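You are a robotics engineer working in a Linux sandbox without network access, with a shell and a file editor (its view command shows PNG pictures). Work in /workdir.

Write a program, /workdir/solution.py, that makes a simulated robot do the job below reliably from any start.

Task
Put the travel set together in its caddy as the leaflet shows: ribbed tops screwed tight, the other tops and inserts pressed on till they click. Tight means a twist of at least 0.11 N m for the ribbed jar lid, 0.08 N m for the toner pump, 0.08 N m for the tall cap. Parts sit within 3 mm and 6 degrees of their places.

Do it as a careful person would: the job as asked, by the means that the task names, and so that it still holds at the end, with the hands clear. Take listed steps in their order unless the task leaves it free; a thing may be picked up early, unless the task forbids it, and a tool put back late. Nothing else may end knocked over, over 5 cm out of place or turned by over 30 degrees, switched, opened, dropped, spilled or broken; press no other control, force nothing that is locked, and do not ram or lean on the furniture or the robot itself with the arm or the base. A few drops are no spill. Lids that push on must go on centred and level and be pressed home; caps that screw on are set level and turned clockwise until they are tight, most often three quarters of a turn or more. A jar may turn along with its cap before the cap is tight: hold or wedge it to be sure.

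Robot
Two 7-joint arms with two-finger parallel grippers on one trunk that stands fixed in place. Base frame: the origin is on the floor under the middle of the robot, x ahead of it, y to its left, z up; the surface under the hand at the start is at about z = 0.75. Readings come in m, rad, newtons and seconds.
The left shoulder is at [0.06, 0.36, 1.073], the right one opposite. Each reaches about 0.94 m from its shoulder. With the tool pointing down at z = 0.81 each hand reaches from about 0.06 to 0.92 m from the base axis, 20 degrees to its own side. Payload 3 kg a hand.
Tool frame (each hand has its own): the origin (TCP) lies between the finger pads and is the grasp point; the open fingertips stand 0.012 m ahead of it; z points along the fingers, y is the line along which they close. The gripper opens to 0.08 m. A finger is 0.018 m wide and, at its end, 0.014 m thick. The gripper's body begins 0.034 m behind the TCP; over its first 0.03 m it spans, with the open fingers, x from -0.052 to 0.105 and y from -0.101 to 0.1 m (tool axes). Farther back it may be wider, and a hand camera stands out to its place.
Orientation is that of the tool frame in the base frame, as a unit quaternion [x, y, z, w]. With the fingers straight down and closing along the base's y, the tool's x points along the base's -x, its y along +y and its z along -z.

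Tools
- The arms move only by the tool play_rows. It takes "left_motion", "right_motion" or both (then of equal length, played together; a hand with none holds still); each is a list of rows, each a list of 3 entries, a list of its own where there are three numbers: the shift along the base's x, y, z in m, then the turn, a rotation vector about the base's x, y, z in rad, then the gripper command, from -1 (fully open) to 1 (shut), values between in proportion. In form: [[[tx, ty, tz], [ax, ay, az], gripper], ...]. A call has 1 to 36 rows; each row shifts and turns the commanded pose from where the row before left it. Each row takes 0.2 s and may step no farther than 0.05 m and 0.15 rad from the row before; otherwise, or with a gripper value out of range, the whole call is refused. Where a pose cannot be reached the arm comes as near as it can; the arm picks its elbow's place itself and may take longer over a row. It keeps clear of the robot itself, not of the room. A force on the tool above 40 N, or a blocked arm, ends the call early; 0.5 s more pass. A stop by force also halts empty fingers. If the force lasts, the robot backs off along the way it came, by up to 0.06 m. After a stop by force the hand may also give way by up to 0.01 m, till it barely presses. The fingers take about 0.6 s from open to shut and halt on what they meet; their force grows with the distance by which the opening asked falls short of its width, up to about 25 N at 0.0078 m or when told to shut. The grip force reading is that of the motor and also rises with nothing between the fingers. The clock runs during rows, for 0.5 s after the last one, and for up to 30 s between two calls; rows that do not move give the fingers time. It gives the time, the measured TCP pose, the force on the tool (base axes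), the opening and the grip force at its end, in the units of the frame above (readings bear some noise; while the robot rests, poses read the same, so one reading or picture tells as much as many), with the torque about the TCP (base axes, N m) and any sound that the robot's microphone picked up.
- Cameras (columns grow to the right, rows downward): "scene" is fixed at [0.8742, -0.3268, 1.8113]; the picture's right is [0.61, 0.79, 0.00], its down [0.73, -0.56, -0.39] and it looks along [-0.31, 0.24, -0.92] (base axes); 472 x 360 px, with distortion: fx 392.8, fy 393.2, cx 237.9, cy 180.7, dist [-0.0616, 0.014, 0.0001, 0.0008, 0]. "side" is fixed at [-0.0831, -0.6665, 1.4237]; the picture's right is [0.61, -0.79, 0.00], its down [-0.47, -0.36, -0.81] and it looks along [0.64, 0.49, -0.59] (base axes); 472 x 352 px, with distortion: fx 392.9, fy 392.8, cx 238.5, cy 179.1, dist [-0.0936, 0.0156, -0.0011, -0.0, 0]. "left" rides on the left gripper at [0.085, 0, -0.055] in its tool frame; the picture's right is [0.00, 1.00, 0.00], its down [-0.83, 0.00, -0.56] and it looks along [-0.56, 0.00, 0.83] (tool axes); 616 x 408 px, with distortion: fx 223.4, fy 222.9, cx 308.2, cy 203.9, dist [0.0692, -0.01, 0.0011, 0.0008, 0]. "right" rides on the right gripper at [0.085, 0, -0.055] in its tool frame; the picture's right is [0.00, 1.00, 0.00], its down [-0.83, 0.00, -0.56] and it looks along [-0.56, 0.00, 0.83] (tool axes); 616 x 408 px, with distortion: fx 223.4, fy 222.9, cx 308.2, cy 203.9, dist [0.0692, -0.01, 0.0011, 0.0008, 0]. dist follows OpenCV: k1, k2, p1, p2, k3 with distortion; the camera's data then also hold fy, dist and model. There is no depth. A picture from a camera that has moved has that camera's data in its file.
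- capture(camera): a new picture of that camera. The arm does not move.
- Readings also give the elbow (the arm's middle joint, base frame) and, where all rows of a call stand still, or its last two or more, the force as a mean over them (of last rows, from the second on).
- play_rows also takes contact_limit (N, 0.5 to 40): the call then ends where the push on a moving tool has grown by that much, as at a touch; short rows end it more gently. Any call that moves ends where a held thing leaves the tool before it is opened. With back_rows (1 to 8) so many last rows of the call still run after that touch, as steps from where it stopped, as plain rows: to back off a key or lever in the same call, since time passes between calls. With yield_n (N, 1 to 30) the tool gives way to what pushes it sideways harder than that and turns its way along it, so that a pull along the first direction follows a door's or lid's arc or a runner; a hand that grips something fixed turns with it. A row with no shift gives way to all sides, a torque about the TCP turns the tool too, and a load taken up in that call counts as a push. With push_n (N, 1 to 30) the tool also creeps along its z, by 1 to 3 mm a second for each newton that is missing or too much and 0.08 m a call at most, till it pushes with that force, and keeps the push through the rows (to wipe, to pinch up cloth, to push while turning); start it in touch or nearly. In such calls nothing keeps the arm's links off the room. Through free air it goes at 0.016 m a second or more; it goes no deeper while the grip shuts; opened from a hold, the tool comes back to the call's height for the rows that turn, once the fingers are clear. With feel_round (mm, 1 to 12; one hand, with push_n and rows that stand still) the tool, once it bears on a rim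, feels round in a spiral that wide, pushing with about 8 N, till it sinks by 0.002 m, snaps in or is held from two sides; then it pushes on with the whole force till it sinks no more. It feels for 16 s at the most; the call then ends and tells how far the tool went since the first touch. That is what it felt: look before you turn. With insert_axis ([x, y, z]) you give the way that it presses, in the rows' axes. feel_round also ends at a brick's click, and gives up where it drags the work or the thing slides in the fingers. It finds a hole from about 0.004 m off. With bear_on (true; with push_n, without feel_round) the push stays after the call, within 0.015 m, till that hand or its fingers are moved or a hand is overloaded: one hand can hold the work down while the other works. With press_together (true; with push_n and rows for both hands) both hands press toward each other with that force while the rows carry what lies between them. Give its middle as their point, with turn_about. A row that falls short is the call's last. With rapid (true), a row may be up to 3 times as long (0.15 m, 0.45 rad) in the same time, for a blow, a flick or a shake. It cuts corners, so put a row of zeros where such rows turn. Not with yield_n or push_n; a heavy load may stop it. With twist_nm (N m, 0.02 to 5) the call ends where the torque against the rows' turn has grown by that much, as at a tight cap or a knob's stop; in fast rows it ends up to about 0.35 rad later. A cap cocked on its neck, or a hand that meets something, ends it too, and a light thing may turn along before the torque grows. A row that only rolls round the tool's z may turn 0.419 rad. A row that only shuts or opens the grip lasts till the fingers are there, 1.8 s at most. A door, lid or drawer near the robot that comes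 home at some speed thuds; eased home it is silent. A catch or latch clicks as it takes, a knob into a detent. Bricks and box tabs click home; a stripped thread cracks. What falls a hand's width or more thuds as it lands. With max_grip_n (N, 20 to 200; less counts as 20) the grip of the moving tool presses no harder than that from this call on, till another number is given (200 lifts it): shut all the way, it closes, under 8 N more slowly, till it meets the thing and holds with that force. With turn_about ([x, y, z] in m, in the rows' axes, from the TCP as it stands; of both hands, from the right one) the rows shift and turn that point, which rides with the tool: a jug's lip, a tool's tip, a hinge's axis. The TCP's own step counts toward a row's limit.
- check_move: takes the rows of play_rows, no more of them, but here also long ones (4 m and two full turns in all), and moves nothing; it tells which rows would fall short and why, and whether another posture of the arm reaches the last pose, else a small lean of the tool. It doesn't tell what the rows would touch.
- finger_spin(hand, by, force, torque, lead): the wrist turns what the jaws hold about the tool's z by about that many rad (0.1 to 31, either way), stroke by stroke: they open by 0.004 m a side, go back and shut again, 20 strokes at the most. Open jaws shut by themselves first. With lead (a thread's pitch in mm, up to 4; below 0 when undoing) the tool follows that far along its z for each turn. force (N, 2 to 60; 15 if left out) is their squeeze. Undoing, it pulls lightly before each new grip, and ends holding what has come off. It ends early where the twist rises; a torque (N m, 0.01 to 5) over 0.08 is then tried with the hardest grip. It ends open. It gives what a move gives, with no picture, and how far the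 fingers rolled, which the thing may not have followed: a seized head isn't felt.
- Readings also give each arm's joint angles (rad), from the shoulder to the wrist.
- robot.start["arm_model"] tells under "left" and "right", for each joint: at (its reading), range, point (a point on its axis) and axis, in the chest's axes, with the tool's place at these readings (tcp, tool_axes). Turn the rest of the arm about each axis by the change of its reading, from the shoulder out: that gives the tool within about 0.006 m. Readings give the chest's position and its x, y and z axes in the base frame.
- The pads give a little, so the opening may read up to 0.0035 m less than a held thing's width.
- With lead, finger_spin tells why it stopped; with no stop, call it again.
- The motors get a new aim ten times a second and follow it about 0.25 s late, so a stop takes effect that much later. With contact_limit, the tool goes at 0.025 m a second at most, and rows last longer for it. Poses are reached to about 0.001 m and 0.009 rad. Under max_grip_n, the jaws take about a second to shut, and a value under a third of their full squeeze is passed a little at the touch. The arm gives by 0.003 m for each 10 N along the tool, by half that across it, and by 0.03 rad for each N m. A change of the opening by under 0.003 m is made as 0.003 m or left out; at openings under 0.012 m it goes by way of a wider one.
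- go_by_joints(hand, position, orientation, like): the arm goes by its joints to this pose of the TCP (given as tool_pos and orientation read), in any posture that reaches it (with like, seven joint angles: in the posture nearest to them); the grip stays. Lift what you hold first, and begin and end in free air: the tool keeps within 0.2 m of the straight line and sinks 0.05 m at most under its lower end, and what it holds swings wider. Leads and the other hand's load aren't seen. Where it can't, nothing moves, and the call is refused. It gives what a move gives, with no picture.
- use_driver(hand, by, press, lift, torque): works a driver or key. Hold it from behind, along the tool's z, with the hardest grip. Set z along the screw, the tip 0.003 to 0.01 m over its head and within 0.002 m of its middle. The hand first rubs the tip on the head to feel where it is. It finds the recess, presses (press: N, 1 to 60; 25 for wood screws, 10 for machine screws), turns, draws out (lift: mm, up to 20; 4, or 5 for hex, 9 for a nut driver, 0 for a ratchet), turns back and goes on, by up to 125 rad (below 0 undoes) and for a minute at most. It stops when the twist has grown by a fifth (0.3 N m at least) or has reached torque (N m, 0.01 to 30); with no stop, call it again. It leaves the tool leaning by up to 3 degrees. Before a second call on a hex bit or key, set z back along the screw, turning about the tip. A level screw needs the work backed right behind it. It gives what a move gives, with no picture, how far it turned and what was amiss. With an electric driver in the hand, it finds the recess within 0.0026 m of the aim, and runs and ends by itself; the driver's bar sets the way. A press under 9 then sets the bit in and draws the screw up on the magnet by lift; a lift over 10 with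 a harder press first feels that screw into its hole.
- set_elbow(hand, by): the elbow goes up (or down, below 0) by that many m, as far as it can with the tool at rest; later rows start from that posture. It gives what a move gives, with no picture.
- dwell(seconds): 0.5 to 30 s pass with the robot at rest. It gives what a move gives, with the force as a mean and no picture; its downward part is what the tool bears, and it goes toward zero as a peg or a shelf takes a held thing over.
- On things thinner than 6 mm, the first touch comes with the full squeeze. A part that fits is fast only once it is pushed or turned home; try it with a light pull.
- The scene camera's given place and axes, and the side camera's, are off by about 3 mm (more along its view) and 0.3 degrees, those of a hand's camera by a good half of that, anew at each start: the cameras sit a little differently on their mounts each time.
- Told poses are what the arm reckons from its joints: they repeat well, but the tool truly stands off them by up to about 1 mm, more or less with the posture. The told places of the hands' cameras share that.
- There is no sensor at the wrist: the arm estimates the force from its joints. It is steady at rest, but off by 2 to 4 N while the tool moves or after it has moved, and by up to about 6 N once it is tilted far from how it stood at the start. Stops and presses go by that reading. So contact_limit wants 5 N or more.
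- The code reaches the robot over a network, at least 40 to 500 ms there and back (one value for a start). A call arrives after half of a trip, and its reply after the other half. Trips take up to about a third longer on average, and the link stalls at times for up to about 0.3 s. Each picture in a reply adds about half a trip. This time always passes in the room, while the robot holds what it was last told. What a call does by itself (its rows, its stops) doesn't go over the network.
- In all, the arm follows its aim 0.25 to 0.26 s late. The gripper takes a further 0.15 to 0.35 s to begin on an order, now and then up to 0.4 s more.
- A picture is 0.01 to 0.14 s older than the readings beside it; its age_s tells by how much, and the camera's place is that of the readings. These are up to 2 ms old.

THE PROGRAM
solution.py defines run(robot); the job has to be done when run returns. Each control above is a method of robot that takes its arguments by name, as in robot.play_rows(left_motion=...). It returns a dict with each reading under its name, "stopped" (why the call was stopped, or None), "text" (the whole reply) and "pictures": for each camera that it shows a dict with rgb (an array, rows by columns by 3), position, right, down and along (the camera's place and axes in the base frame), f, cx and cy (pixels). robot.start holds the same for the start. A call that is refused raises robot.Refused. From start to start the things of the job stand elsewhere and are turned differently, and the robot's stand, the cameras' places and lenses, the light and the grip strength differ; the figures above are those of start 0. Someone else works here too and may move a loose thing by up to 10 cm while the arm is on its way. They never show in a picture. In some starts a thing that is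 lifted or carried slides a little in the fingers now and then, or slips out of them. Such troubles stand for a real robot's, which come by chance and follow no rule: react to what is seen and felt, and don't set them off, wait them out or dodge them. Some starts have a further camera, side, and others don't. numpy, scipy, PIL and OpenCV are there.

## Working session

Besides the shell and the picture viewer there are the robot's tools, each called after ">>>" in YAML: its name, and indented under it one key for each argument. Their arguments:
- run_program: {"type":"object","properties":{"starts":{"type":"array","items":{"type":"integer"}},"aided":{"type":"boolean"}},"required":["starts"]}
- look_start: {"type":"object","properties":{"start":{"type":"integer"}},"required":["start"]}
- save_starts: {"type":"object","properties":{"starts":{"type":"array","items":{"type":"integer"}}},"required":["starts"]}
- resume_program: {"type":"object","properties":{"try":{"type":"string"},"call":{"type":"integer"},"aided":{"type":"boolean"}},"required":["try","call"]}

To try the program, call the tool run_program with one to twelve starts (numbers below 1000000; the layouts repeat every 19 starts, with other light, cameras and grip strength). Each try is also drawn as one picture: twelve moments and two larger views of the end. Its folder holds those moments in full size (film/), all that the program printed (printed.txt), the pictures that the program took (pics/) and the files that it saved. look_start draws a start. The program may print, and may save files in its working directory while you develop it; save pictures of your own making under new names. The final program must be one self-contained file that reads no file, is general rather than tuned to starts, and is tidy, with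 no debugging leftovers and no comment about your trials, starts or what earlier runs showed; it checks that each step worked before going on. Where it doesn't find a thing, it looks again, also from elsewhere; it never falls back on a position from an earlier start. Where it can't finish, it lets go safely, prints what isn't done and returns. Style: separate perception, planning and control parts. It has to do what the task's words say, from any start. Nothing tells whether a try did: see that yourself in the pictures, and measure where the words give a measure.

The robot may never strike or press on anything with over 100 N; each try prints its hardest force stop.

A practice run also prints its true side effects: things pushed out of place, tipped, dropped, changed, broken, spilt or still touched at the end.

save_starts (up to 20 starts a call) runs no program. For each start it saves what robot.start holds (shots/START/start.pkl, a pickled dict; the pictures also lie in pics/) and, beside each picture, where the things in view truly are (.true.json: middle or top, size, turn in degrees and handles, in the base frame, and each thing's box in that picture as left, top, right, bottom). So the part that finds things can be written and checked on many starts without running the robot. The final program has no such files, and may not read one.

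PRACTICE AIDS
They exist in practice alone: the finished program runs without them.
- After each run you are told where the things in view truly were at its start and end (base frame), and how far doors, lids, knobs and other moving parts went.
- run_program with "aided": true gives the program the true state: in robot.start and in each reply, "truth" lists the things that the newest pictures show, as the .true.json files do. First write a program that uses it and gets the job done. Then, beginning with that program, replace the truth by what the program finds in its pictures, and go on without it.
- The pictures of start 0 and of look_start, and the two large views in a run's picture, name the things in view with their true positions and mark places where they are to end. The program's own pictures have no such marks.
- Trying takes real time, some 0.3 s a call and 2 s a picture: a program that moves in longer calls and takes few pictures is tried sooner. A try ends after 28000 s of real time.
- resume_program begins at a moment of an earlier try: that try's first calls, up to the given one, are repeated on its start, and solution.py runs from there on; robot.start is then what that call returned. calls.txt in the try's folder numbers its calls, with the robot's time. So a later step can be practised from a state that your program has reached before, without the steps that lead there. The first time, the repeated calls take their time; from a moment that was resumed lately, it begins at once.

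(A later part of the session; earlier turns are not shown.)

```bash
cd /workdir && cat src/e2_assembler.py
```

```text
OVERVIEWS = {"right": [(0.34, -0.32), (0.5, -0.25)], "left": [(0.34, 0.24), (0.5, 0.15)]}
ROUND_A_MAT = [(-0.1, 0.13), (0.07, 0.1), (0.07, -0.1), (-0.1, -0.1), (-0.06, -0.26)]
ROUND_A_SPOT = [(-0.09, 0.08), (0.05, 0.0), (-0.09, -0.08)]
RIGHT_MAT_PARTS = {"roller ball", "talc shaker", "brush handle", "tall cap", "sifter", "brush head", "talc cap", "wide cover"}
ATTEMPTS = 14
STROKES = 40


class Assembler:
    """Does the job part by part, with one arm at work and the other parked."""

    def __init__(self, robot):
        chest = pose(np.array(robot.start["chest axes"]).T, robot.start["chest position"])
        self.arms = {hand: Arm(robot, hand) for hand in HANDS}
        self.scene = Scene()
        self.observer = Observer(self.scene)
        self.planner = Planner(self.scene, {hand: Kinematics(robot.start["arm_model"][hand], chest) for hand in HANDS})

    # Getting about

    def go(self, arm, goal, bound_for=None):
        """Takes a hand to a pose, over the things on the table, in a posture that suits the pose it is bound for."""
        route = self.planner.route(arm.hand, arm.posture, arm.aim, goal, arm.boxes, bound_for)
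        if route is None:
            raise Setback(f"there is no way for the {arm.hand} hand")
        arm.parked = False
        if arm.move(*route.first) and route.posture is not None:
            self.swing(arm, route.posture, route.then[0])
            arm.move(*route.then)
        if arm.stopped or np.linalg.norm(arm.tool[:3, 3] - goal[:3, 3]) > 10 * MM:
            raise Setback(f"the {arm.hand} hand did not get through")

    def swing(self, arm, posture, goal, splits=2):
        """Goes by the joints, in several parts if the robot finds no way for the whole."""
        if arm.swing(goal, posture):
            return
        if not splits:
            raise Setback(f"the {arm.hand} arm cannot change its posture")
        halfway = (arm.posture + posture) / 2
        self.swing(arm, halfway, self.planner.kinematics[arm.hand].tools(halfway)[0], splits - 1)
        self.swing(arm, posture, goal, splits - 1)

    def park(self, arm):
        if not arm.parked:
            self.go(arm, PARKED[arm.hand])
            arm.parked = True

    def use(self, hand):
        """The arm of that hand, once the other one is out of its way."""
        self.park(self.arms[HANDS[hand == "left"]])
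        return self.arms[hand]

    def nearest_first(self, place):
        return sorted(HANDS, key=lambda hand: np.linalg.norm(self.planner.kinematics[hand].points[0] - place))

    # Looking

    def look_from(self, arm, goal, bound_for=None):
        self.go(arm, goal, bound_for)
        return arm.look()

    def look_around(self, arm, centre, places):
        """Pictures from above the places, which are given from a centre, outward being the hand's own side."""
        views, centre = [], np.array([*centre[:2], TABLE])
        for ahead, outward in places:
            offset = np.array([ahead, outward if arm.hand == "left" else -outward, 0])
            goal = self.planner.viewpoint(arm.hand, arm.posture, centre + offset + 0.24 * UP, centre + offset * [0, 0.7, 0])
            if goal is not None:
                views.append(self.look_from(arm, goal))
        return views

    def inspect(self, arm, tool, hover, target, opening):
        """On the way to a tool pose, two pictures of a target: from aside, and from the hover pose with that opening."""
        aside = self.planner.second_view(arm.hand, hover, target, np.vstack([arm.boxes, hull(opening)]), tool)
        first = self.look_from(arm, aside, tool)
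        arm.opening = opening
        views = [first, self.look_from(arm, hover, tool)]
        self.observer.check_neighbours(views)
        return views

    def overview(self):
        """Finds the fixtures roughly, from high above, and returns each hand's pictures."""
        views = {hand: [] for hand in HANDS}
        for attempt in range(2):
            for hand, places in OVERVIEWS.items():
                arm, axes = self.use(hand), pointing_down(0, 10 * DEG)
                views[hand].append(self.look_from(arm, pose(axes, np.array([*places[attempt], 1.17]) - axes @ CAMERA_MOUNT[:3, 3])))
                arm.calibrate(views[hand])
            if self.observer.find_fixtures(views["left"] + views["right"]):
                return views
        raise Setback("the caddy, the mats or the leaflet are not to be seen")

    def survey(self):
        """Finds everything on the table. Each part is looked for round its usual mat first."""
        views = self.overview()
        for hand in HANDS:
            views[hand] += self.look_around(self.use(hand), self.scene.poses[f"{hand} mat"][:3, 3], ROUND_A_MAT)
            self.arms[hand].calibrate(views[hand])
        self.observer.find_fixtures(views["left"] + views["right"])
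        for hand, mat in zip(HANDS, self.scene.mats):
            names = [name for name in STEPS if (name in RIGHT_MAT_PARTS) == (hand == "right")]
            self.observer.find_parts(names, views[hand], mat[:3, 3], 0.25)

    def search(self, name):
        """Looks for a missing part: first where it was last seen, then over both mats."""
        place = self.scene.missing[name]
        near, far = self.nearest_first(place)
        rounds = [(near, place, ROUND_A_SPOT, 0.2), *((hand, self.scene.poses[f"{hand} mat"][:3, 3], ROUND_A_MAT, 0.35) for hand in (near, far))]
        for hand, centre, places, reach in rounds:
            views = self.look_around(self.use(hand), centre, places)
            if views:
                self.observer.check_neighbours(views)
                self.observer.find_parts(list(self.scene.missing), views, centre, reach)
            if name in self.scene.poses:
                return
        del self.scene.missing[name]

    def look_into(self, name):
        """Looks at a lying cap from both ends to see which of them is open."""
        T = self.scene.poses[name]
        heart, axis = apply(T, SHAPES[name].heart), level(heading(T[:3, 2]))
        arm, views = self.use(self.nearest_first(heart)[0]), []
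        for way in (-1, 1):
            goal = self.planner.viewpoint(arm.hand, arm.posture, heart + way * 0.11 * axis + 0.14 * UP, heart)
            if goal is not None:
                views.append(self.look_from(arm, goal))
        if views and self.observer.confirm(name, views):
            self.observer.orient(name, views)

    # Picking and placing

    def pick(self, plan):
        """Takes a part up as planned, if a close look shows it where it was thought to be."""
        arm, name, shape = self.use(plan.hand), plan.name, SHAPES[plan.name]
        expected, opening = self.scene.poses[name], self.planner.opening(name, plan.tool, plan.grip.width)
        views = self.inspect(arm, plan.tool, backed_off(plan.tool, standoff(name)), apply(expected, shape.heart), opening)
        if not self.observer.confirm(name, views) or self.scene.missing:
            raise Setback(f"the {', '.join(self.scene.missing)} has been moved")
        motion = self.scene.poses[name] @ inverse(expected)
        tool = motion @ plan.tool
        if apart(shape, self.scene.poses[name], expected) > 12 * MM or not self.planner.still_fits(name, tool, opening):
            raise Setback(f"the {name} is not quite where it seemed to be")
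        arm.move(backed_off(tool, standoff(name)), tool, contact_limit=TOUCH + 1)
        grip = plan.grip.displaced(inverse(arm.tool) @ tool)
        if np.linalg.norm(arm.tool[:3, 3] - tool[:3, 3]) > 3 * MM or not arm.hold(name, grip):
            self.planner.failed.append(tool)
            arm.set_opening(opening)
            arm.move(backed_off(tool, standoff(name)))
            raise Setback(f"the fingers did not get hold of the {name}")
        lift = self.planner.lift(name, self.scene.poses[name])
        del self.scene.poses[name]
        arm.move(raised(arm.aim, lift), step=0.015)
        return arm

    def release_pose(self, arm, goals):
        tool = self.planner.release(arm.hand, arm.posture, arm.load, arm.grip, goals)
        if tool is None:
            raise Setback(f"the {arm.load} cannot be brought to its place as it is held")
        return tool

    def check_grip(self, arm, views):
        arm.grip = Grip(self.observer.grip_seen(arm.load, arm.grip.pose, views), arm.grip.width)

    def leave(self, arm, name, T):
        """Lets go of a part, which then has that pose, and draws the hand back."""
        arm.ease()
        arm.let_go()
        self.scene.put(name, T)
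        arm.move(backed_off(arm.aim, standoff(name)), step=0.025)

    def set_down(self, arm, goals):
        """Stands or lays the held part on the table."""
        name, tool = arm.load, self.release_pose(arm, goals)
        T = tool @ arm.grip.pose
        self.check_grip(arm, [self.look_from(arm, raised(tool, 0.03), tool)])
        tool = shifted(tool, T[:3, 3] - (tool @ arm.grip.pose)[:3, 3])
        arm.move(raised(tool, 8 * MM), contact_limit=TOUCH)
        if not arm.stopped:
            arm.move(raised(tool, -MM), step=1.5 * MM, contact_limit=TOUCH)
        if tilt_of(T) < 30 * DEG:
            T = upright(T)
            T[2, 3] = floor_under(T[:3, 3], self.scene.mats)
        self.leave(arm, name, T)

    def find_socket(self, arm, kind):
        """Hovers over the socket of the held part, measures both, and returns the tool pose that seats the part."""
        name, shape = arm.load, SHAPES[arm.load]
        for _ in range(3):
            tool, depth = self.release_pose(arm, self.planner.socket(name, kind)), self.scene.depth(name, kind)
            expected = tool @ arm.grip.pose
            views = self.inspect(arm, tool, raised(tool, depth + 0.02), expected[:3, 3] + depth * UP, 0.0)
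            self.check_grip(arm, views)
            if self.observer.follow_socket(name, kind, views):
                return aligned(shape, self.scene.socket(name, kind), expected) @ inverse(arm.grip.pose)
            views = self.look_around(arm, expected[:3, 3], ROUND_A_SPOT)
            if views and kind != "stand":
                self.observer.find_caddy(views)
        raise Setback(f"the place for the {name} is not to be seen")

    def insert(self, arm, kind):
        """Lowers the held part into its socket until it rests there, on its catch or on its thread."""
        name, step = arm.load, STEPS[arm.load]
        travel, drops_in = (step.travel, step.fit == "loose") if kind == "seat" else (8 * MM, True)
        for _ in range(3):
            tool, depth = self.find_socket(arm, kind), self.scene.depth(name, kind)
            arm.move(raised(tool, depth + 0.02), raised(tool, depth + 5 * MM), step=0.015)
            arm.clicked = False
            arm.move(raised(tool, travel - (MM if drops_in else 3 * MM)), step=(2.5 if depth > 0.03 else 1.5) * MM, contact_limit=TOUCH)
            short = arm.tool[2, 3] - tool[2, 3] - travel
            if arm.clicked or short < max(2 * MM, 0.35 * (depth - travel) * drops_in):
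                return
            arm.move(raised(arm.aim, depth + 0.015 - short), step=0.015)
        raise Setback(f"the {name} does not go in")

    # Making fast

    def click_on(self, arm, name):
        """Presses a part home, first in the grip and then with the shut fingertips, and tells whether it clicked."""
        for force in (12, 19):
            if not arm.clicked:
                arm.press(force, MM)
        seat = self.scene.seat(name)
        self.leave(arm, name, seat)
        if not arm.clicked:
            arm.set_opening(0.0)
            tips = apply(seat, [0, 0, SHAPES[name].height + STEPS[name].travel]) + 12 * MM * UP
            arm.move(pose(pointing_down(heading(-arm.tool[:3, 0])), tips + 6 * MM * UP), step=0.02)
            for force, gap in ((25, 8 * MM), (34, 3 * MM)):
                if not arm.clicked:
                    arm.press(force, gap)
            arm.move(raised(arm.aim, 0.035))

    def regrip(self, arm, name, foot, back):
        """Opens the fingers round a seated cap whose foot is at that place, turns them back and grips it again."""
        arm.ease()
        arm.let_go()
        turned = arm.twist(back, foot, 0.14)
        arm.move(pose(pointing_down(heading(-arm.aim[:3, 0])), foot + STEPS[name].hold * UP))
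        if not arm.hold(name, standing_grips(name, True)[0]):
            raise Setback(f"the fingers lost the {name}")
        return turned

    def screw_on(self, arm, name):
        """Turns a cap clockwise, stroke by stroke, while pushing it down, until it stops twice running.

        The push keeps the caddy from turning along, and a round bottle until its thread is at its end."""
        step, seat = STEPS[name], self.scene.seat(name)
        thread, firm = 2 * np.pi * step.turns, 10 if SHAPES[step.onto].square else 16
        ahead, behind = self.planner.turning_range(arm.hand, arm.posture, arm.tool, name)
        turned, stops = 0.0, 0
        for _ in range(STROKES):
            if stops == 2 or turned > thread + 110 * DEG:
                break
            running = thread - 40 * DEG - turned
            if ahead < 15 * DEG:
                foot = seat[:3, 3] + step.travel * max(1 - turned / thread, 0) * UP
                back = self.regrip(arm, name, foot, min(behind, max(running, 0) + 160 * DEG))
                ahead, behind = ahead + back, behind - back
            if running > 10 * DEG and not stops:
                done = -arm.twist(-min(ahead, running), seat[:3, 3], 0.14, push_n=5, twist_nm=0.2)
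            else:
                done = -arm.twist(-min(ahead, 75 * DEG), seat[:3, 3], 0.07, push_n=firm, twist_nm=0.2)
            stops = (stops * (done < 25 * DEG) + 1) if arm.stopped else 0
            turned, ahead, behind = turned + done, ahead - done, behind + done
        self.leave(arm, name, seat)

    def square_up(self, arm, name):
        """Turns a square bottle back to the middle of its well's play, by its cap."""
        bottle = STEPS[name].onto
        askew = wrapped(heading(self.scene.poses[bottle][:3, 0]) - heading(self.scene.poses["caddy"][:3, 0]), np.pi / 2)
        if abs(askew) < 2 * DEG:
            return False
        seat = self.scene.seat(name)
        tool = pose(pointing_down(heading(-arm.tool[:3, 0])), apply(seat, [0, 0, STEPS[name].hold]))
        arm.move(backed_off(tool, standoff(name)), tool, contact_limit=TOUCH + 1)
        if arm.hold(name, standing_grips(name, True)[0]):
            arm.twist(-askew, seat[:3, 3], 0.03)
        self.leave(arm, name, seat)
        return True

    def check_seated(self, arm, name):
        """Looks whether a part sits on its seat. If it does not, it counts as loose again."""
        shape, hover = SHAPES[name], arm.aim
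        views = [arm.look()]
        for _ in range(2):
            self.observer.follow_socket(name, "seat", views)
            T, seat = self.observer.seen_seated(name, views), self.scene.seat(name)
            if T is not None and apart(shape, T, seat) < 2.5 * MM:
                self.scene.put(name, T if STEPS[name].onto == "caddy" else seat)
                return True
            views.append(self.look_from(arm, self.planner.second_view(arm.hand, hover, seat[:3, 3], arm.boxes)))
            self.go(arm, hover)
        if T is None:
            self.scene.lose(name, seat[:3, 3])
        else:
            self.scene.put(name, T)
        return False

    # The job

    def carry_out(self, plan):
        """Moves one part as planned."""
        name, kind, step = plan.name, plan.goals.kind, STEPS[plan.name]
        arm = self.pick(plan)
        if kind == "floor":
            return self.set_down(arm, plan.goals)
        self.insert(arm, kind)
        if kind != "seat" or step.fit == "loose":
            self.leave(arm, name, self.scene.socket(name, kind))
        elif step.fit == "click":
            self.click_on(arm, name)
        else:
            self.screw_on(arm, name)
        if kind == "seat" and (step.fit == "click" and arm.clicked or self.check_seated(arm, name)):
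            self.scene.placed.append(name)
            for _ in range(3 * (step.fit == "screw" and SHAPES[step.onto].square)):
                if not self.square_up(arm, name):
                    break
                self.observer.follow_socket(name, "seat", [arm.look()])

    def recover(self, setback):
        """Frees the hands after a setback."""
        for arm in self.arms.values():
            if arm.load and isinstance(setback, Slip):
                self.scene.lose(arm.load, arm.tool[:3, 3])
                arm.let_go()
            elif arm.load:
                self.put_aside(arm)

    def put_aside(self, arm):
        name = arm.load
        for goals in self.planner.rests(name):
            if goals.kind == "floor" and self.planner.release(arm.hand, arm.posture, name, arm.grip, goals) is not None:
                return self.set_down(arm, goals)
            if goals.kind == "stand":
                self.insert(arm, "stand")
                return self.leave(arm, name, self.scene.socket(name, "stand"))

    def place(self, name):
        """Works on a part until it is in place, or there is nothing left to try."""
        setback = None
        for _ in range(ATTEMPTS):
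            try:
                self.recover(setback)
                setback = None
                if name in self.scene.placed:
                    return
                while self.scene.missing:
                    self.search(next(iter(self.scene.missing)))
                plan = name in self.scene.poses and self.planner.next_move(name)
                if not plan:
                    return
                if SHAPES[plan.name].bore and lies(self.scene.poses[plan.name]) and plan.name not in self.scene.oriented:
                    self.look_into(plan.name)
                else:
                    self.carry_out(plan)
            except Setback as trouble:
                print(f"Setback: {trouble}.")
                setback = trouble

    def work(self):
        self.survey()
        for name, step in STEPS.items():
            if step.onto == "caddy" or step.onto in self.scene.placed:
                self.place(name)


def run(robot):
    assembler = Assembler(robot)
    try:
        assembler.work()
        for arm in assembler.arms.values():
            assembler.park(arm)
    except Setback as setback:
        print(f"Stopped: {setback}.")
    left_over = [name for name in STEPS if name not in assembler.scene.placed]
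    print(f"Not done: {', '.join(left_over)}." if left_over else "The travel set is complete.")
```

```bash
cd /workdir && cat src/a_geometry.py src/b3_gripper.py src/b5_job.py src/c5_scene.py src/c6_observer.py
```

```text
"""Puts the travel set together in its caddy.

The file has five parts: geometry, the models of the parts, perception, planning and control.
Poses are 4 x 4 matrices in the base frame. A part's origin is the middle of its foot and its z axis points to its top.
"""
import copy
import itertools
from dataclasses import dataclass, field
from functools import cache, cached_property

import cv2
import numpy as np
from scipy.spatial import cKDTree
from scipy.spatial.transform import Rotation

cv2.setNumThreads(1)

# ======================================================================================================================
# Geometry
# ======================================================================================================================

MM = 1e-3
DEG = np.pi / 180
UP = np.array([0.0, 0.0, 1.0])
HANDS = ("left", "right")


def unit(v):
    v = np.asarray(v, float)
    return v / np.maximum(np.linalg.norm(v, axis=-1, keepdims=True), 1e-12)


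def turn(rotvec):
    return Rotation.from_rotvec(rotvec).as_matrix()


def rotvec_of(R):
    return Rotation.from_matrix(R).as_rotvec()


def pose(R=None, p=(0, 0, 0)):
    T = np.eye(4)
    if R is not None:
        T[:3, :3] = R
    T[:3, 3] = p
    return T


def rigid(T):
    """The pose without the rounding errors that have gathered in its axes."""
    return pose(Rotation.from_matrix(T[:3, :3]).as_matrix(), T[:3, 3])


def inverse(T):
    return pose(T[:3, :3].T, -T[:3, :3].T @ T[:3, 3])


def apply(T, points):
    return np.asarray(points, float) @ T[:3, :3].T + T[:3, 3]


def shifted(T, by):
    return pose(T[:3, :3], T[:3, 3] + by)


def raised(T, by):
    return shifted(T, by * UP)


def backed_off(T, by):
    return shifted(T, -by * T[:3, 2])


def spun(T, count):
    """The pose turned about its own z axis in so many even steps."""
    return np.array([T @ pose(turn(angle * UP)) for angle in np.arange(count) * 2 * np.pi / count])


def turned_about(T, rotvec, pivot):
    R = turn(rotvec)
    return pose(R @ T[:3, :3], R @ (T[:3, 3] - pivot) + pivot)


def swing(a, b):
    """The smallest rotation vector that takes direction a to direction b."""
    axis = np.cross(a, b)
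    if np.linalg.norm(axis) < 1e-9 and np.dot(a, b) < 0:
        return np.pi * unit(np.cross(a, [0.3, 0.5, 0.8]))
    return unit(axis) * np.arctan2(np.linalg.norm(axis), np.dot(a, b))


def angle_between(a, b):
    return float(np.arccos(np.clip(np.dot(unit(a), unit(b)), -1, 1)))


def turn_between(A, B):
    return float(np.linalg.norm(rotvec_of(B[:3, :3] @ A[:3, :3].T)))


def differ(A, B):
    return np.abs(A - B).max() > 1e-4


def heading(v):
    return float(np.arctan2(v[1], v[0]))


def level(angle):
    return np.array([np.cos(angle), np.sin(angle), 0.0])


def wrapped(angle, period=2 * np.pi):
    return (angle + period / 2) % period - period / 2


def pointing_down(yaw=0.0, lean=0.0):
    """Tool axes with the fingers down. At yaw 0 the camera looks away from the robot; lean lowers its gaze."""
    return turn(yaw * UP) @ turn([0, lean, 0]) @ np.diag([-1.0, 1.0, -1.0])


def blend(A, B, t):
    """The pose a fraction t of the way from A to B."""
    return pose(turn(t * rotvec_of(B[:3, :3] @ A[:3, :3].T)) @ A[:3, :3], A[:3, 3] + t * (B[:3, 3] - A[:3, 3]))


def box_distance(points, low, high):
    """Signed distance of points to an axis-parallel box."""
    d = np.maximum(low - points, points - high)
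    return np.linalg.norm(np.maximum(d, 0), axis=-1) + np.minimum(d.max(-1), 0)




def gripper_boxes(opening):
    """Lower and upper corners of boxes that make up a gripper, in its tool frame; the two fingertips come first."""
    half = opening / MM / 2
    finger = [(-9, half, -7, 9, half + 14, 12), (-10, half + 7, -20, 10, half + 22, -7), (-11, half + 3, -34, 11, half + 27, -20)]
    boxes = [box for x0, y0, z0, x1, y1, z1 in finger for box in ((x0, y0, z0, x1, y1, z1), (x0, -y1, z0, x1, -y0, z1))]
    boxes += [(-21, -101, -105, 21, 101, -34), (-32, -32, -107, 32, 32, -60), (-52, -17, -80, -21, 17, -43),
              (75, -16, -82, 110, 16, -48), (30, -16, -100, 100, 16, -72), (-44, -44, -160, 44, 44, -107),
              (-28, -90, -150, 28, 0, -110)]
    return np.array(boxes, float).reshape(-1, 2, 3) * MM


@dataclass
class Step:
    """Where a part goes and how it is handled. Lengths are given in mm and kept in m."""

    onto: str  # what it goes into or onto
    fit: str  # "loose", "click" or "screw"
    seat: float  # the height of its foot above the foot of that
    travel: float  # how far above its seat it is let go, or meets its catch or its thread
    width: float  # its width where it is held
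    hold: float  # the height of the TCP above its foot when it is held from above
    turns: float = 0.0  # the length of its thread

    def __post_init__(self):
        self.seat, self.travel, self.width, self.hold = np.array([self.seat, self.travel, self.width, self.hold]) * MM


# In the order of the leaflet.
STEPS = {
    "brush handle": Step("caddy", "loose", 6, 0, 23.6, 38),
    "lip balm": Step("caddy", "loose", 6, 0, 19.4, 32),
    "square jar": Step("caddy", "loose", 6, 0, 47.2, 33),
    "brush head": Step("brush handle", "click", 45.5, 6.5, 31.2, 15),
    "cream refill": Step("square jar", "loose", 3.5, 4, 32.8, 48),
    "wide cover": Step("brush head", "click", 9, 2, 31.6, 20),
    "balm cap": Step("lip balm", "click", 32.2, 2, 20.4, 19),
    "jar lid": Step("square jar", "screw", 32.3, 3.4, 47.6, 19, 1.25),
    "talc shaker": Step("caddy", "loose", 6, 0, 37.8, 45),
    "roller bottle": Step("caddy", "loose", 6, 0, 34.4, 45),
    "toner bottle": Step("caddy", "loose", 6, 0, 34.8, 60),
    "sifter": Step("talc shaker", "click", 60, 2, 31.8, 20),
    "ball holder": Step("roller bottle", "click", 57, 5.5, 25.8, 22),
    "toner pump": Step("toner bottle", "screw", 14, 4.5, 27.2, 75, 1.5),
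    "talc cap": Step("talc shaker", "click", 58, 2, 37.4, 18),
    "roller ball": Step("ball holder", "loose", 10, 5, 20, 19),
    "pump button": Step("toner pump", "click", 80, 2, 17.6, 16),
    "tall cap": Step("roller bottle", "screw", 56, 3.5, 34.4, 29, 1.25),
    "narrow cover": Step("toner pump", "click", 74.5, 1.5, 26, 20),
}


def carriers(name):
    """The part and those that carry it, down to the one that stands in the caddy."""
    onto = STEPS[name].onto
    return [name] + ([] if onto == "caddy" else carriers(onto))


@cache
def stacked(names):
    """One shape for parts that have been put together; the first of them stands in the caddy."""
    lifts = [sum(STEPS[part].seat for part in carriers(name)[:-1]) for name in names]
    return Shape(*(lathe.lifted(lift) for name, lift in zip(names, lifts) for lathe in SHAPES[name].lathes),
                 paint=SHAPES[names[0]].paint)


FIXTURES = ("left mat", "right mat", "leaflet", "basket", "caddy", "pump stand")




def bare_ground(views, table, mats):
    """Points of the table top and its mats, each with the radius of the empty ground round it."""
    cell = 5 * MM
    grid, within = raster(table, cell, 3 * cell)
    places, total = np.dstack([grid, np.full(grid.shape[:2], (TABLE + MAT) / 2)]), 0
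    for view in views:
        tones = sample(view.tones, view.project(places))
        seen = in_sight(view, places.reshape(-1, 3)).reshape(grid.shape[:2])
        total = total + seen * np.where(likeness(tones, "wood") + likeness(tones, "mat") > 4 * STRAY, 1, -0.7)
    empty = (total > 0) | (floor_under(places, mats) == MAT)
    empty = cv2.morphologyEx(empty.astype(np.uint8), cv2.MORPH_CLOSE, np.ones((3, 3)))
    inland = cv2.distanceTransform(within.astype(np.uint8), cv2.DIST_L2, 5) * cell - 0.025
    radii = np.minimum(cv2.distanceTransform(empty, cv2.DIST_L2, 5) * cell, inland)
    return places[::3, ::3].reshape(-1, 3), radii[::3, ::3].ravel()


class Scene:
    """What is known about the things on the table."""

    def __init__(self):
        self.poses = {}
        self.placed = []
        self.missing = {}
        self.oriented = set()
        self.table = self.bare = None

    @property
    def mats(self):
        return [self.poses[name] for name in ("left mat", "right mat") if name in self.poses]

    @property
    def loose(self):
        return [name for name in self.poses if name in STEPS and name not in self.placed]

    def put(self, name, T):
        """Notes where a part is. The ball always counts as upright."""
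        self.poses[name] = pose(None, apply(T, SHAPES[name].middle) - SHAPES[name].middle) if name == "roller ball" else rigid(T)
        self.missing.pop(name, None)

    def lose(self, name, place):
        """Notes that a part has to be looked for round a place."""
        self.poses.pop(name, None)
        self.oriented.discard(name)
        self.missing[name] = place

    def carry(self, names, T):
        """Moves things together, so that the first of them gets that pose."""
        motion = T @ inverse(self.poses[names[0]])
        self.poses.update({name: rigid(motion @ self.poses[name]) for name in names})

    def things(self, ignore=()):
        """The shapes and poses of all that rises above the mats."""
        return [(SHAPES[name], T) for name, T in self.poses.items() if name not in ignore and not name.endswith("mat")]

    def obstacles(self, ignore=()):
        """Points on the things; the basket counts as taller for its handles and wares."""
        clouds = [apply(T, shape.sparse_cloud * [1, 1, 1.25 if shape is SHAPES["basket"] else 1]) for shape, T in self.things(ignore)]
        return np.vstack([np.zeros((0, 3)), *clouds])

    def seat(self, name):
        """Where a part belongs, going by the nearest of its carriers that is in place."""
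        onto, (x, y) = STEPS[name].onto, WELLS.get(name, (0, 0))
        base = self.poses[onto] if onto == "caddy" or onto in self.placed else self.seat(onto)
        return base @ pose(None, [x * MM, y * MM, STEPS[name].seat])

    def socket(self, name, kind):
        """The pose of a part in its "seat", or of the pump as it hangs in its "stand" or loose in the bottle's "neck"."""
        if kind == "stand":
            return self.poses["pump stand"] @ PUMP_IN_STAND
        return raised(self.seat(name), (kind == "neck") * STEPS[name].travel)

    def depth(self, name, kind):
        """How far the foot of a part in its socket is below the socket's rim."""
        holders = ("pump stand",) if kind == "stand" else ("caddy", *self.stack(name))
        return max(self.poses[part][2, 3] + SHAPES[part].height for part in holders) - self.socket(name, kind)[2, 3]

    def stack(self, name):
        """The parts that are in place in the well where this one belongs, the lowest first."""
        return tuple(part for part in self.placed if carriers(part)[-1] == carriers(name)[-1])

    def loose_near(self, places, but):
        """The loose parts near any of the places, those first that are the most in a hand's way."""
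        gaps = {}
        for name in set(self.loose) - {but}:
            cloud = apply(self.poses[name], SHAPES[name].sparse_cloud)
            distances = np.linalg.norm(cloud[:, None, :2] - np.array(places)[:, :2], axis=2).min(1)
            if distances.min() < 0.13:
                gaps[name] = (distances - 2 * (cloud[:, 2] - TABLE)).min()
        return sorted(gaps, key=gaps.get)

    def free_spots(self, name, shun):
        """A few flat, empty spots with their costs: the more room round them and the nearer to the part, the better."""
        reach, (points, radii) = SHAPES[name].reach, self.bare
        flat = floor_under(points, self.mats, reach + 6 * MM) == floor_under(points, self.mats, -reach - 6 * MM)
        points = points[flat & (radii > reach + 6 * MM)]
        points[:, 2] = floor_under(points, self.mats)
        gaps = cKDTree(self.obstacles((name,))[:, :2]).query(points[:, :2])[0] - reach
        origin = self.poses.get(name, self.poses["caddy"])[:3, 3]
        costs = 2 * np.linalg.norm(points - origin, axis=1) + 0.03 / np.clip(gaps, MM, 0.12)
        from_mats = np.min([np.abs(apply(inverse(mat), points)[:, :2]).max(1) for mat in self.mats], axis=0)
        costs[(gaps < 12 * MM) | (from_mats > 0.3) | (points[:, 0] > self.poses["leaflet"][0, 3])] = np.inf
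        for place in shun:
            costs[np.linalg.norm(points[:, :2] - place[:2], axis=1) < 0.14 + reach] = np.inf
        spots = []
        while len(spots) < 12 and np.isfinite(costs).any():
            spots.append((costs.min(), points[costs.argmin()]))
            costs[np.linalg.norm(points - spots[-1][1], axis=1) < 0.06] = np.inf
        return spots




class Observer:
    """Keeps the scene up to date from the pictures of the hands' cameras."""

    CLOSE = (9, 7, 5, 3, 2, 2)

    def __init__(self, scene):
        self.scene, self.random = scene, np.random.default_rng(0)

    def evidence(self, views, ignore=()):
        evidence = Evidence(views, self.scene.table)
        for shape, T in self.scene.things(ignore):
            evidence.explain(shape, T)
        return evidence

    def find_fixtures(self, views):
        """Finds the table, the two mats, what stands behind them and the caddy between them; tells if all were seen."""
        scene, askew = self.scene, [-0.2, 0, 0.2]
        scene.table = find_table(views)
        evidence = Evidence(views, scene.table, ("wood",))
        fits = {name: find_standing(SHAPES[name], evidence, around([0.5, side], np.array([0.35, 0.3])), askew, self.random)
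                for name, side in (("left mat", 0.3), ("right mat", -0.4))}
        middle = (fits["left mat"].pose[:2, 3] + fits["right mat"].pose[:2, 3]) / 2
        evidence = Evidence(views, scene.table)
        for name, area, yaws, lean in (("basket", around(middle + [0.325, -0.25], np.array([0.125, 0.25])), askew, 0),
                                       ("leaflet", around(middle + [0.275, 0.2], np.array([0.125, 0.3])), askew, LEAFLET_LEAN),
                                       ("caddy", around(middle, 0.2), CADDY_YAWS, 0)):
            fits[name] = find_standing(SHAPES[name], evidence, area, yaws, self.random, lean)
            evidence.explain(SHAPES[name], fits[name].pose)
        fits["pump stand"] = fit_pose(SHAPES["pump stand"], fits["left mat"].pose @ STAND_ON_MAT, views,
                                      stiffness([3 * MM, 3 * MM, MM], 0.002))
        scene.poses.update({name: fit.pose for name, fit in fits.items()})
        scene.bare = bare_ground(views, scene.table, scene.mats)
        return all(fits[name].worth > 0.6 for name in ("left mat", "right mat", "leaflet", "caddy"))

    def find_caddy(self, views):
        """Finds the caddy after it has been moved, and tells whether it was seen."""
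        names = ("caddy", *self.scene.placed)
        area = around(self.scene.poses["caddy"][:3, 3], 0.15)
        fit = find_standing(SHAPES["caddy"], self.evidence(views, names), area, CADDY_YAWS, self.random)
        if fit.worth > 0.6:
            self.scene.carry(names, fit.pose)
        return fit.worth > 0.6

    def find_parts(self, names, views, centre, reach):
        """Looks for loose parts round a point. Those that are not seen for sure count as missing."""
        scene, evidence = self.scene, self.evidence(views, names)
        for name in names:
            scene.lose(name, scene.missing.get(name, centre))
        for name in sorted(names, key=LOOSE_ORDER.index):
            fit = find_loose(name, evidence, around(centre, reach, scene.table), scene.things(), scene.mats, self.random)
            if fit.worth > CREDIBLE:
                scene.put(name, fit.pose)
                evidence.explain(SHAPES[name], fit.pose)

    def confirm(self, name, views):
        """Measures a loose part closely, and tells whether the newest picture still shows it."""
        scene, shape = self.scene, SHAPES[name]
        evidence, others, before = self.evidence(views, (name,)), scene.things((name,)), scene.poses[name]
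        heart = apply(before, shape.heart)
        fit = judged(evidence, shape, evidence.votes(shape), fit_loose(shape, before, views, others, scene.mats, self.CLOSE))
        if fit.worth < PLAIN:
            afresh = find_loose(name, evidence, around(heart, 0.03), others, scene.mats, self.random)
            fit = afresh if afresh.worth > fit.worth + 0.15 else fit
        if fit.worth < CREDIBLE or coverage(self.evidence(views[-1:], (name,)), shape, fit.pose) < -0.3:
            scene.lose(name, heart)
            return False
        reversed_cap = shape.bore and fit.pose[:3, 2] @ before[:3, 2] < -0.7
        scene.put(name, aligned(shape, flipped(shape, fit.pose) if reversed_cap else fit.pose, before))
        if shape.bore and not lies(fit.pose):
            self.orient(name, views)
        return True

    def orient(self, name, views):
        """Turns the pose of a cap end for end if its top looks more open than its foot."""
        shape, T = SHAPES[name], self.scene.poses[name]
        foot, top = (openness(shape, T, views, self.scene.things((name,)), end) for end in (0, 1))
        self.scene.put(name, flipped(shape, T) if top > foot else T)
        self.scene.oriented.add(name)

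    def check_neighbours(self, views, but=None):
        """Notes the loose parts near the camera as missing if their places are seen to be empty."""
        evidence = self.evidence(views[-1:])
        for name in set(self.scene.loose) - {but}:
            heart = apply(self.scene.poses[name], SHAPES[name].heart)
            if np.linalg.norm(heart - views[-1].eye) < 0.3 and coverage(evidence, SHAPES[name], self.scene.poses[name]) < -0.7:
                self.scene.lose(name, heart)

    def follow(self, names, shape, prior, views, others, play):
        """Measures an upright thing that is about so near its prior pose, and moves those that ride on it along.

        Tells whether it was seen."""
        tie = stiffness([play, play, 0.7 * MM], [0.001, 0.001, 0.1])
        fits = [fit_pose(shape, prior, views, tie, others, reaches) for reaches in (self.CLOSE, self.CLOSE[3:])]
        fit = max(fits, key=lambda fit: fit.support - 0.05 * apart(shape, fit.pose, prior) / play)
        seen = fit.support > 0.33 and fit.points > 20 and apart(shape, fit.pose, prior) < 4 * play
        if seen:
            self.scene.carry(names, fit.pose)
        return seen

    def follow_fixture(self, name, riders, floor, views):
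        T = upright(self.scene.poses[name])
        return self.follow((name, *riders), SHAPES[name], raised(T, floor - T[2, 3]), views, self.scene.things((name,)), 3 * MM)

    def follow_caddy(self, views):
        return self.follow_fixture("caddy", self.scene.placed, TABLE, views)

    def follow_socket(self, name, kind, views):
        """Measures where the socket of a part is now, and tells whether it was seen."""
        scene, stack = self.scene, self.scene.stack(name)
        if kind == "stand":
            return self.follow_fixture("pump stand", (), MAT, views)
        caddy_seen = self.follow_caddy(views)
        if not (stack and caddy_seen):
            return caddy_seen
        prior = pose(upright(scene.poses[stack[0]])[:3, :3], scene.seat(stack[0])[:3, 3])
        return self.follow(stack, stacked(stack), prior, views, scene.things(stack), 1.2 * MM)

    def grip_seen(self, name, held, view):
        """The pose of a held part in the tool frame. It may have slid, or swung about the line between the pads."""
        shape, close_up, bare = SHAPES[name], view.from_tool(), copy.copy(view)
        bare.load = None
        evidence = self.evidence([bare])
        votes, down = evidence.votes(shape), -view.tool[2, :3] * [1, 0, 1]

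        def rated(T, swing):
            tie = stiffness([2 * MM, 0.2 * MM, 3 * MM], [0.003, swing, 0.003])
            fit = fit_pose(shape, T, [close_up], tie, (), (12, *self.CLOSE), pivot=inverse(T)[:3, 3])
            fit.pose = view.tool @ fit.pose
            return judged(evidence, shape, votes, fit)

        best = rated(held, 0.003)
        swings = [0] if name == "roller ball" else range(-75, 76, 15)
        fits = [rated(pose(turn([0, angle * DEG, 0]), slide * down) @ held, 0.15) for angle in swings for slide in (0, 7 * MM)]
        other = max(fits, key=lambda fit: fit.worth)
        self.debug = best, other
        if other.worth > best.worth + 0.2 and apart(shape, other.pose, view.tool @ held) > 3 * MM:
            best = other
        seen = inverse(view.tool) @ best.pose
        return seen if best.support > 0.3 and apart(shape, seen, held) > 1.3 * MM else held

    def seen_seated(self, name, views):
        """The pose of a part that has been put on its seat, or None if it is not seen there."""
        shape, seat = SHAPES[name], self.scene.seat(name)
        fit = fit_pose(shape, seat, views, stiffness(2 * MM, [0.05, 0.05, 0.1]), self.scene.things((name,)), self.CLOSE)
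        colours = coverage(self.evidence(views, carriers(name)), shape, fit.pose)
        return fit.pose if fit.support + 0.3 * colours > 0.4 else None
```

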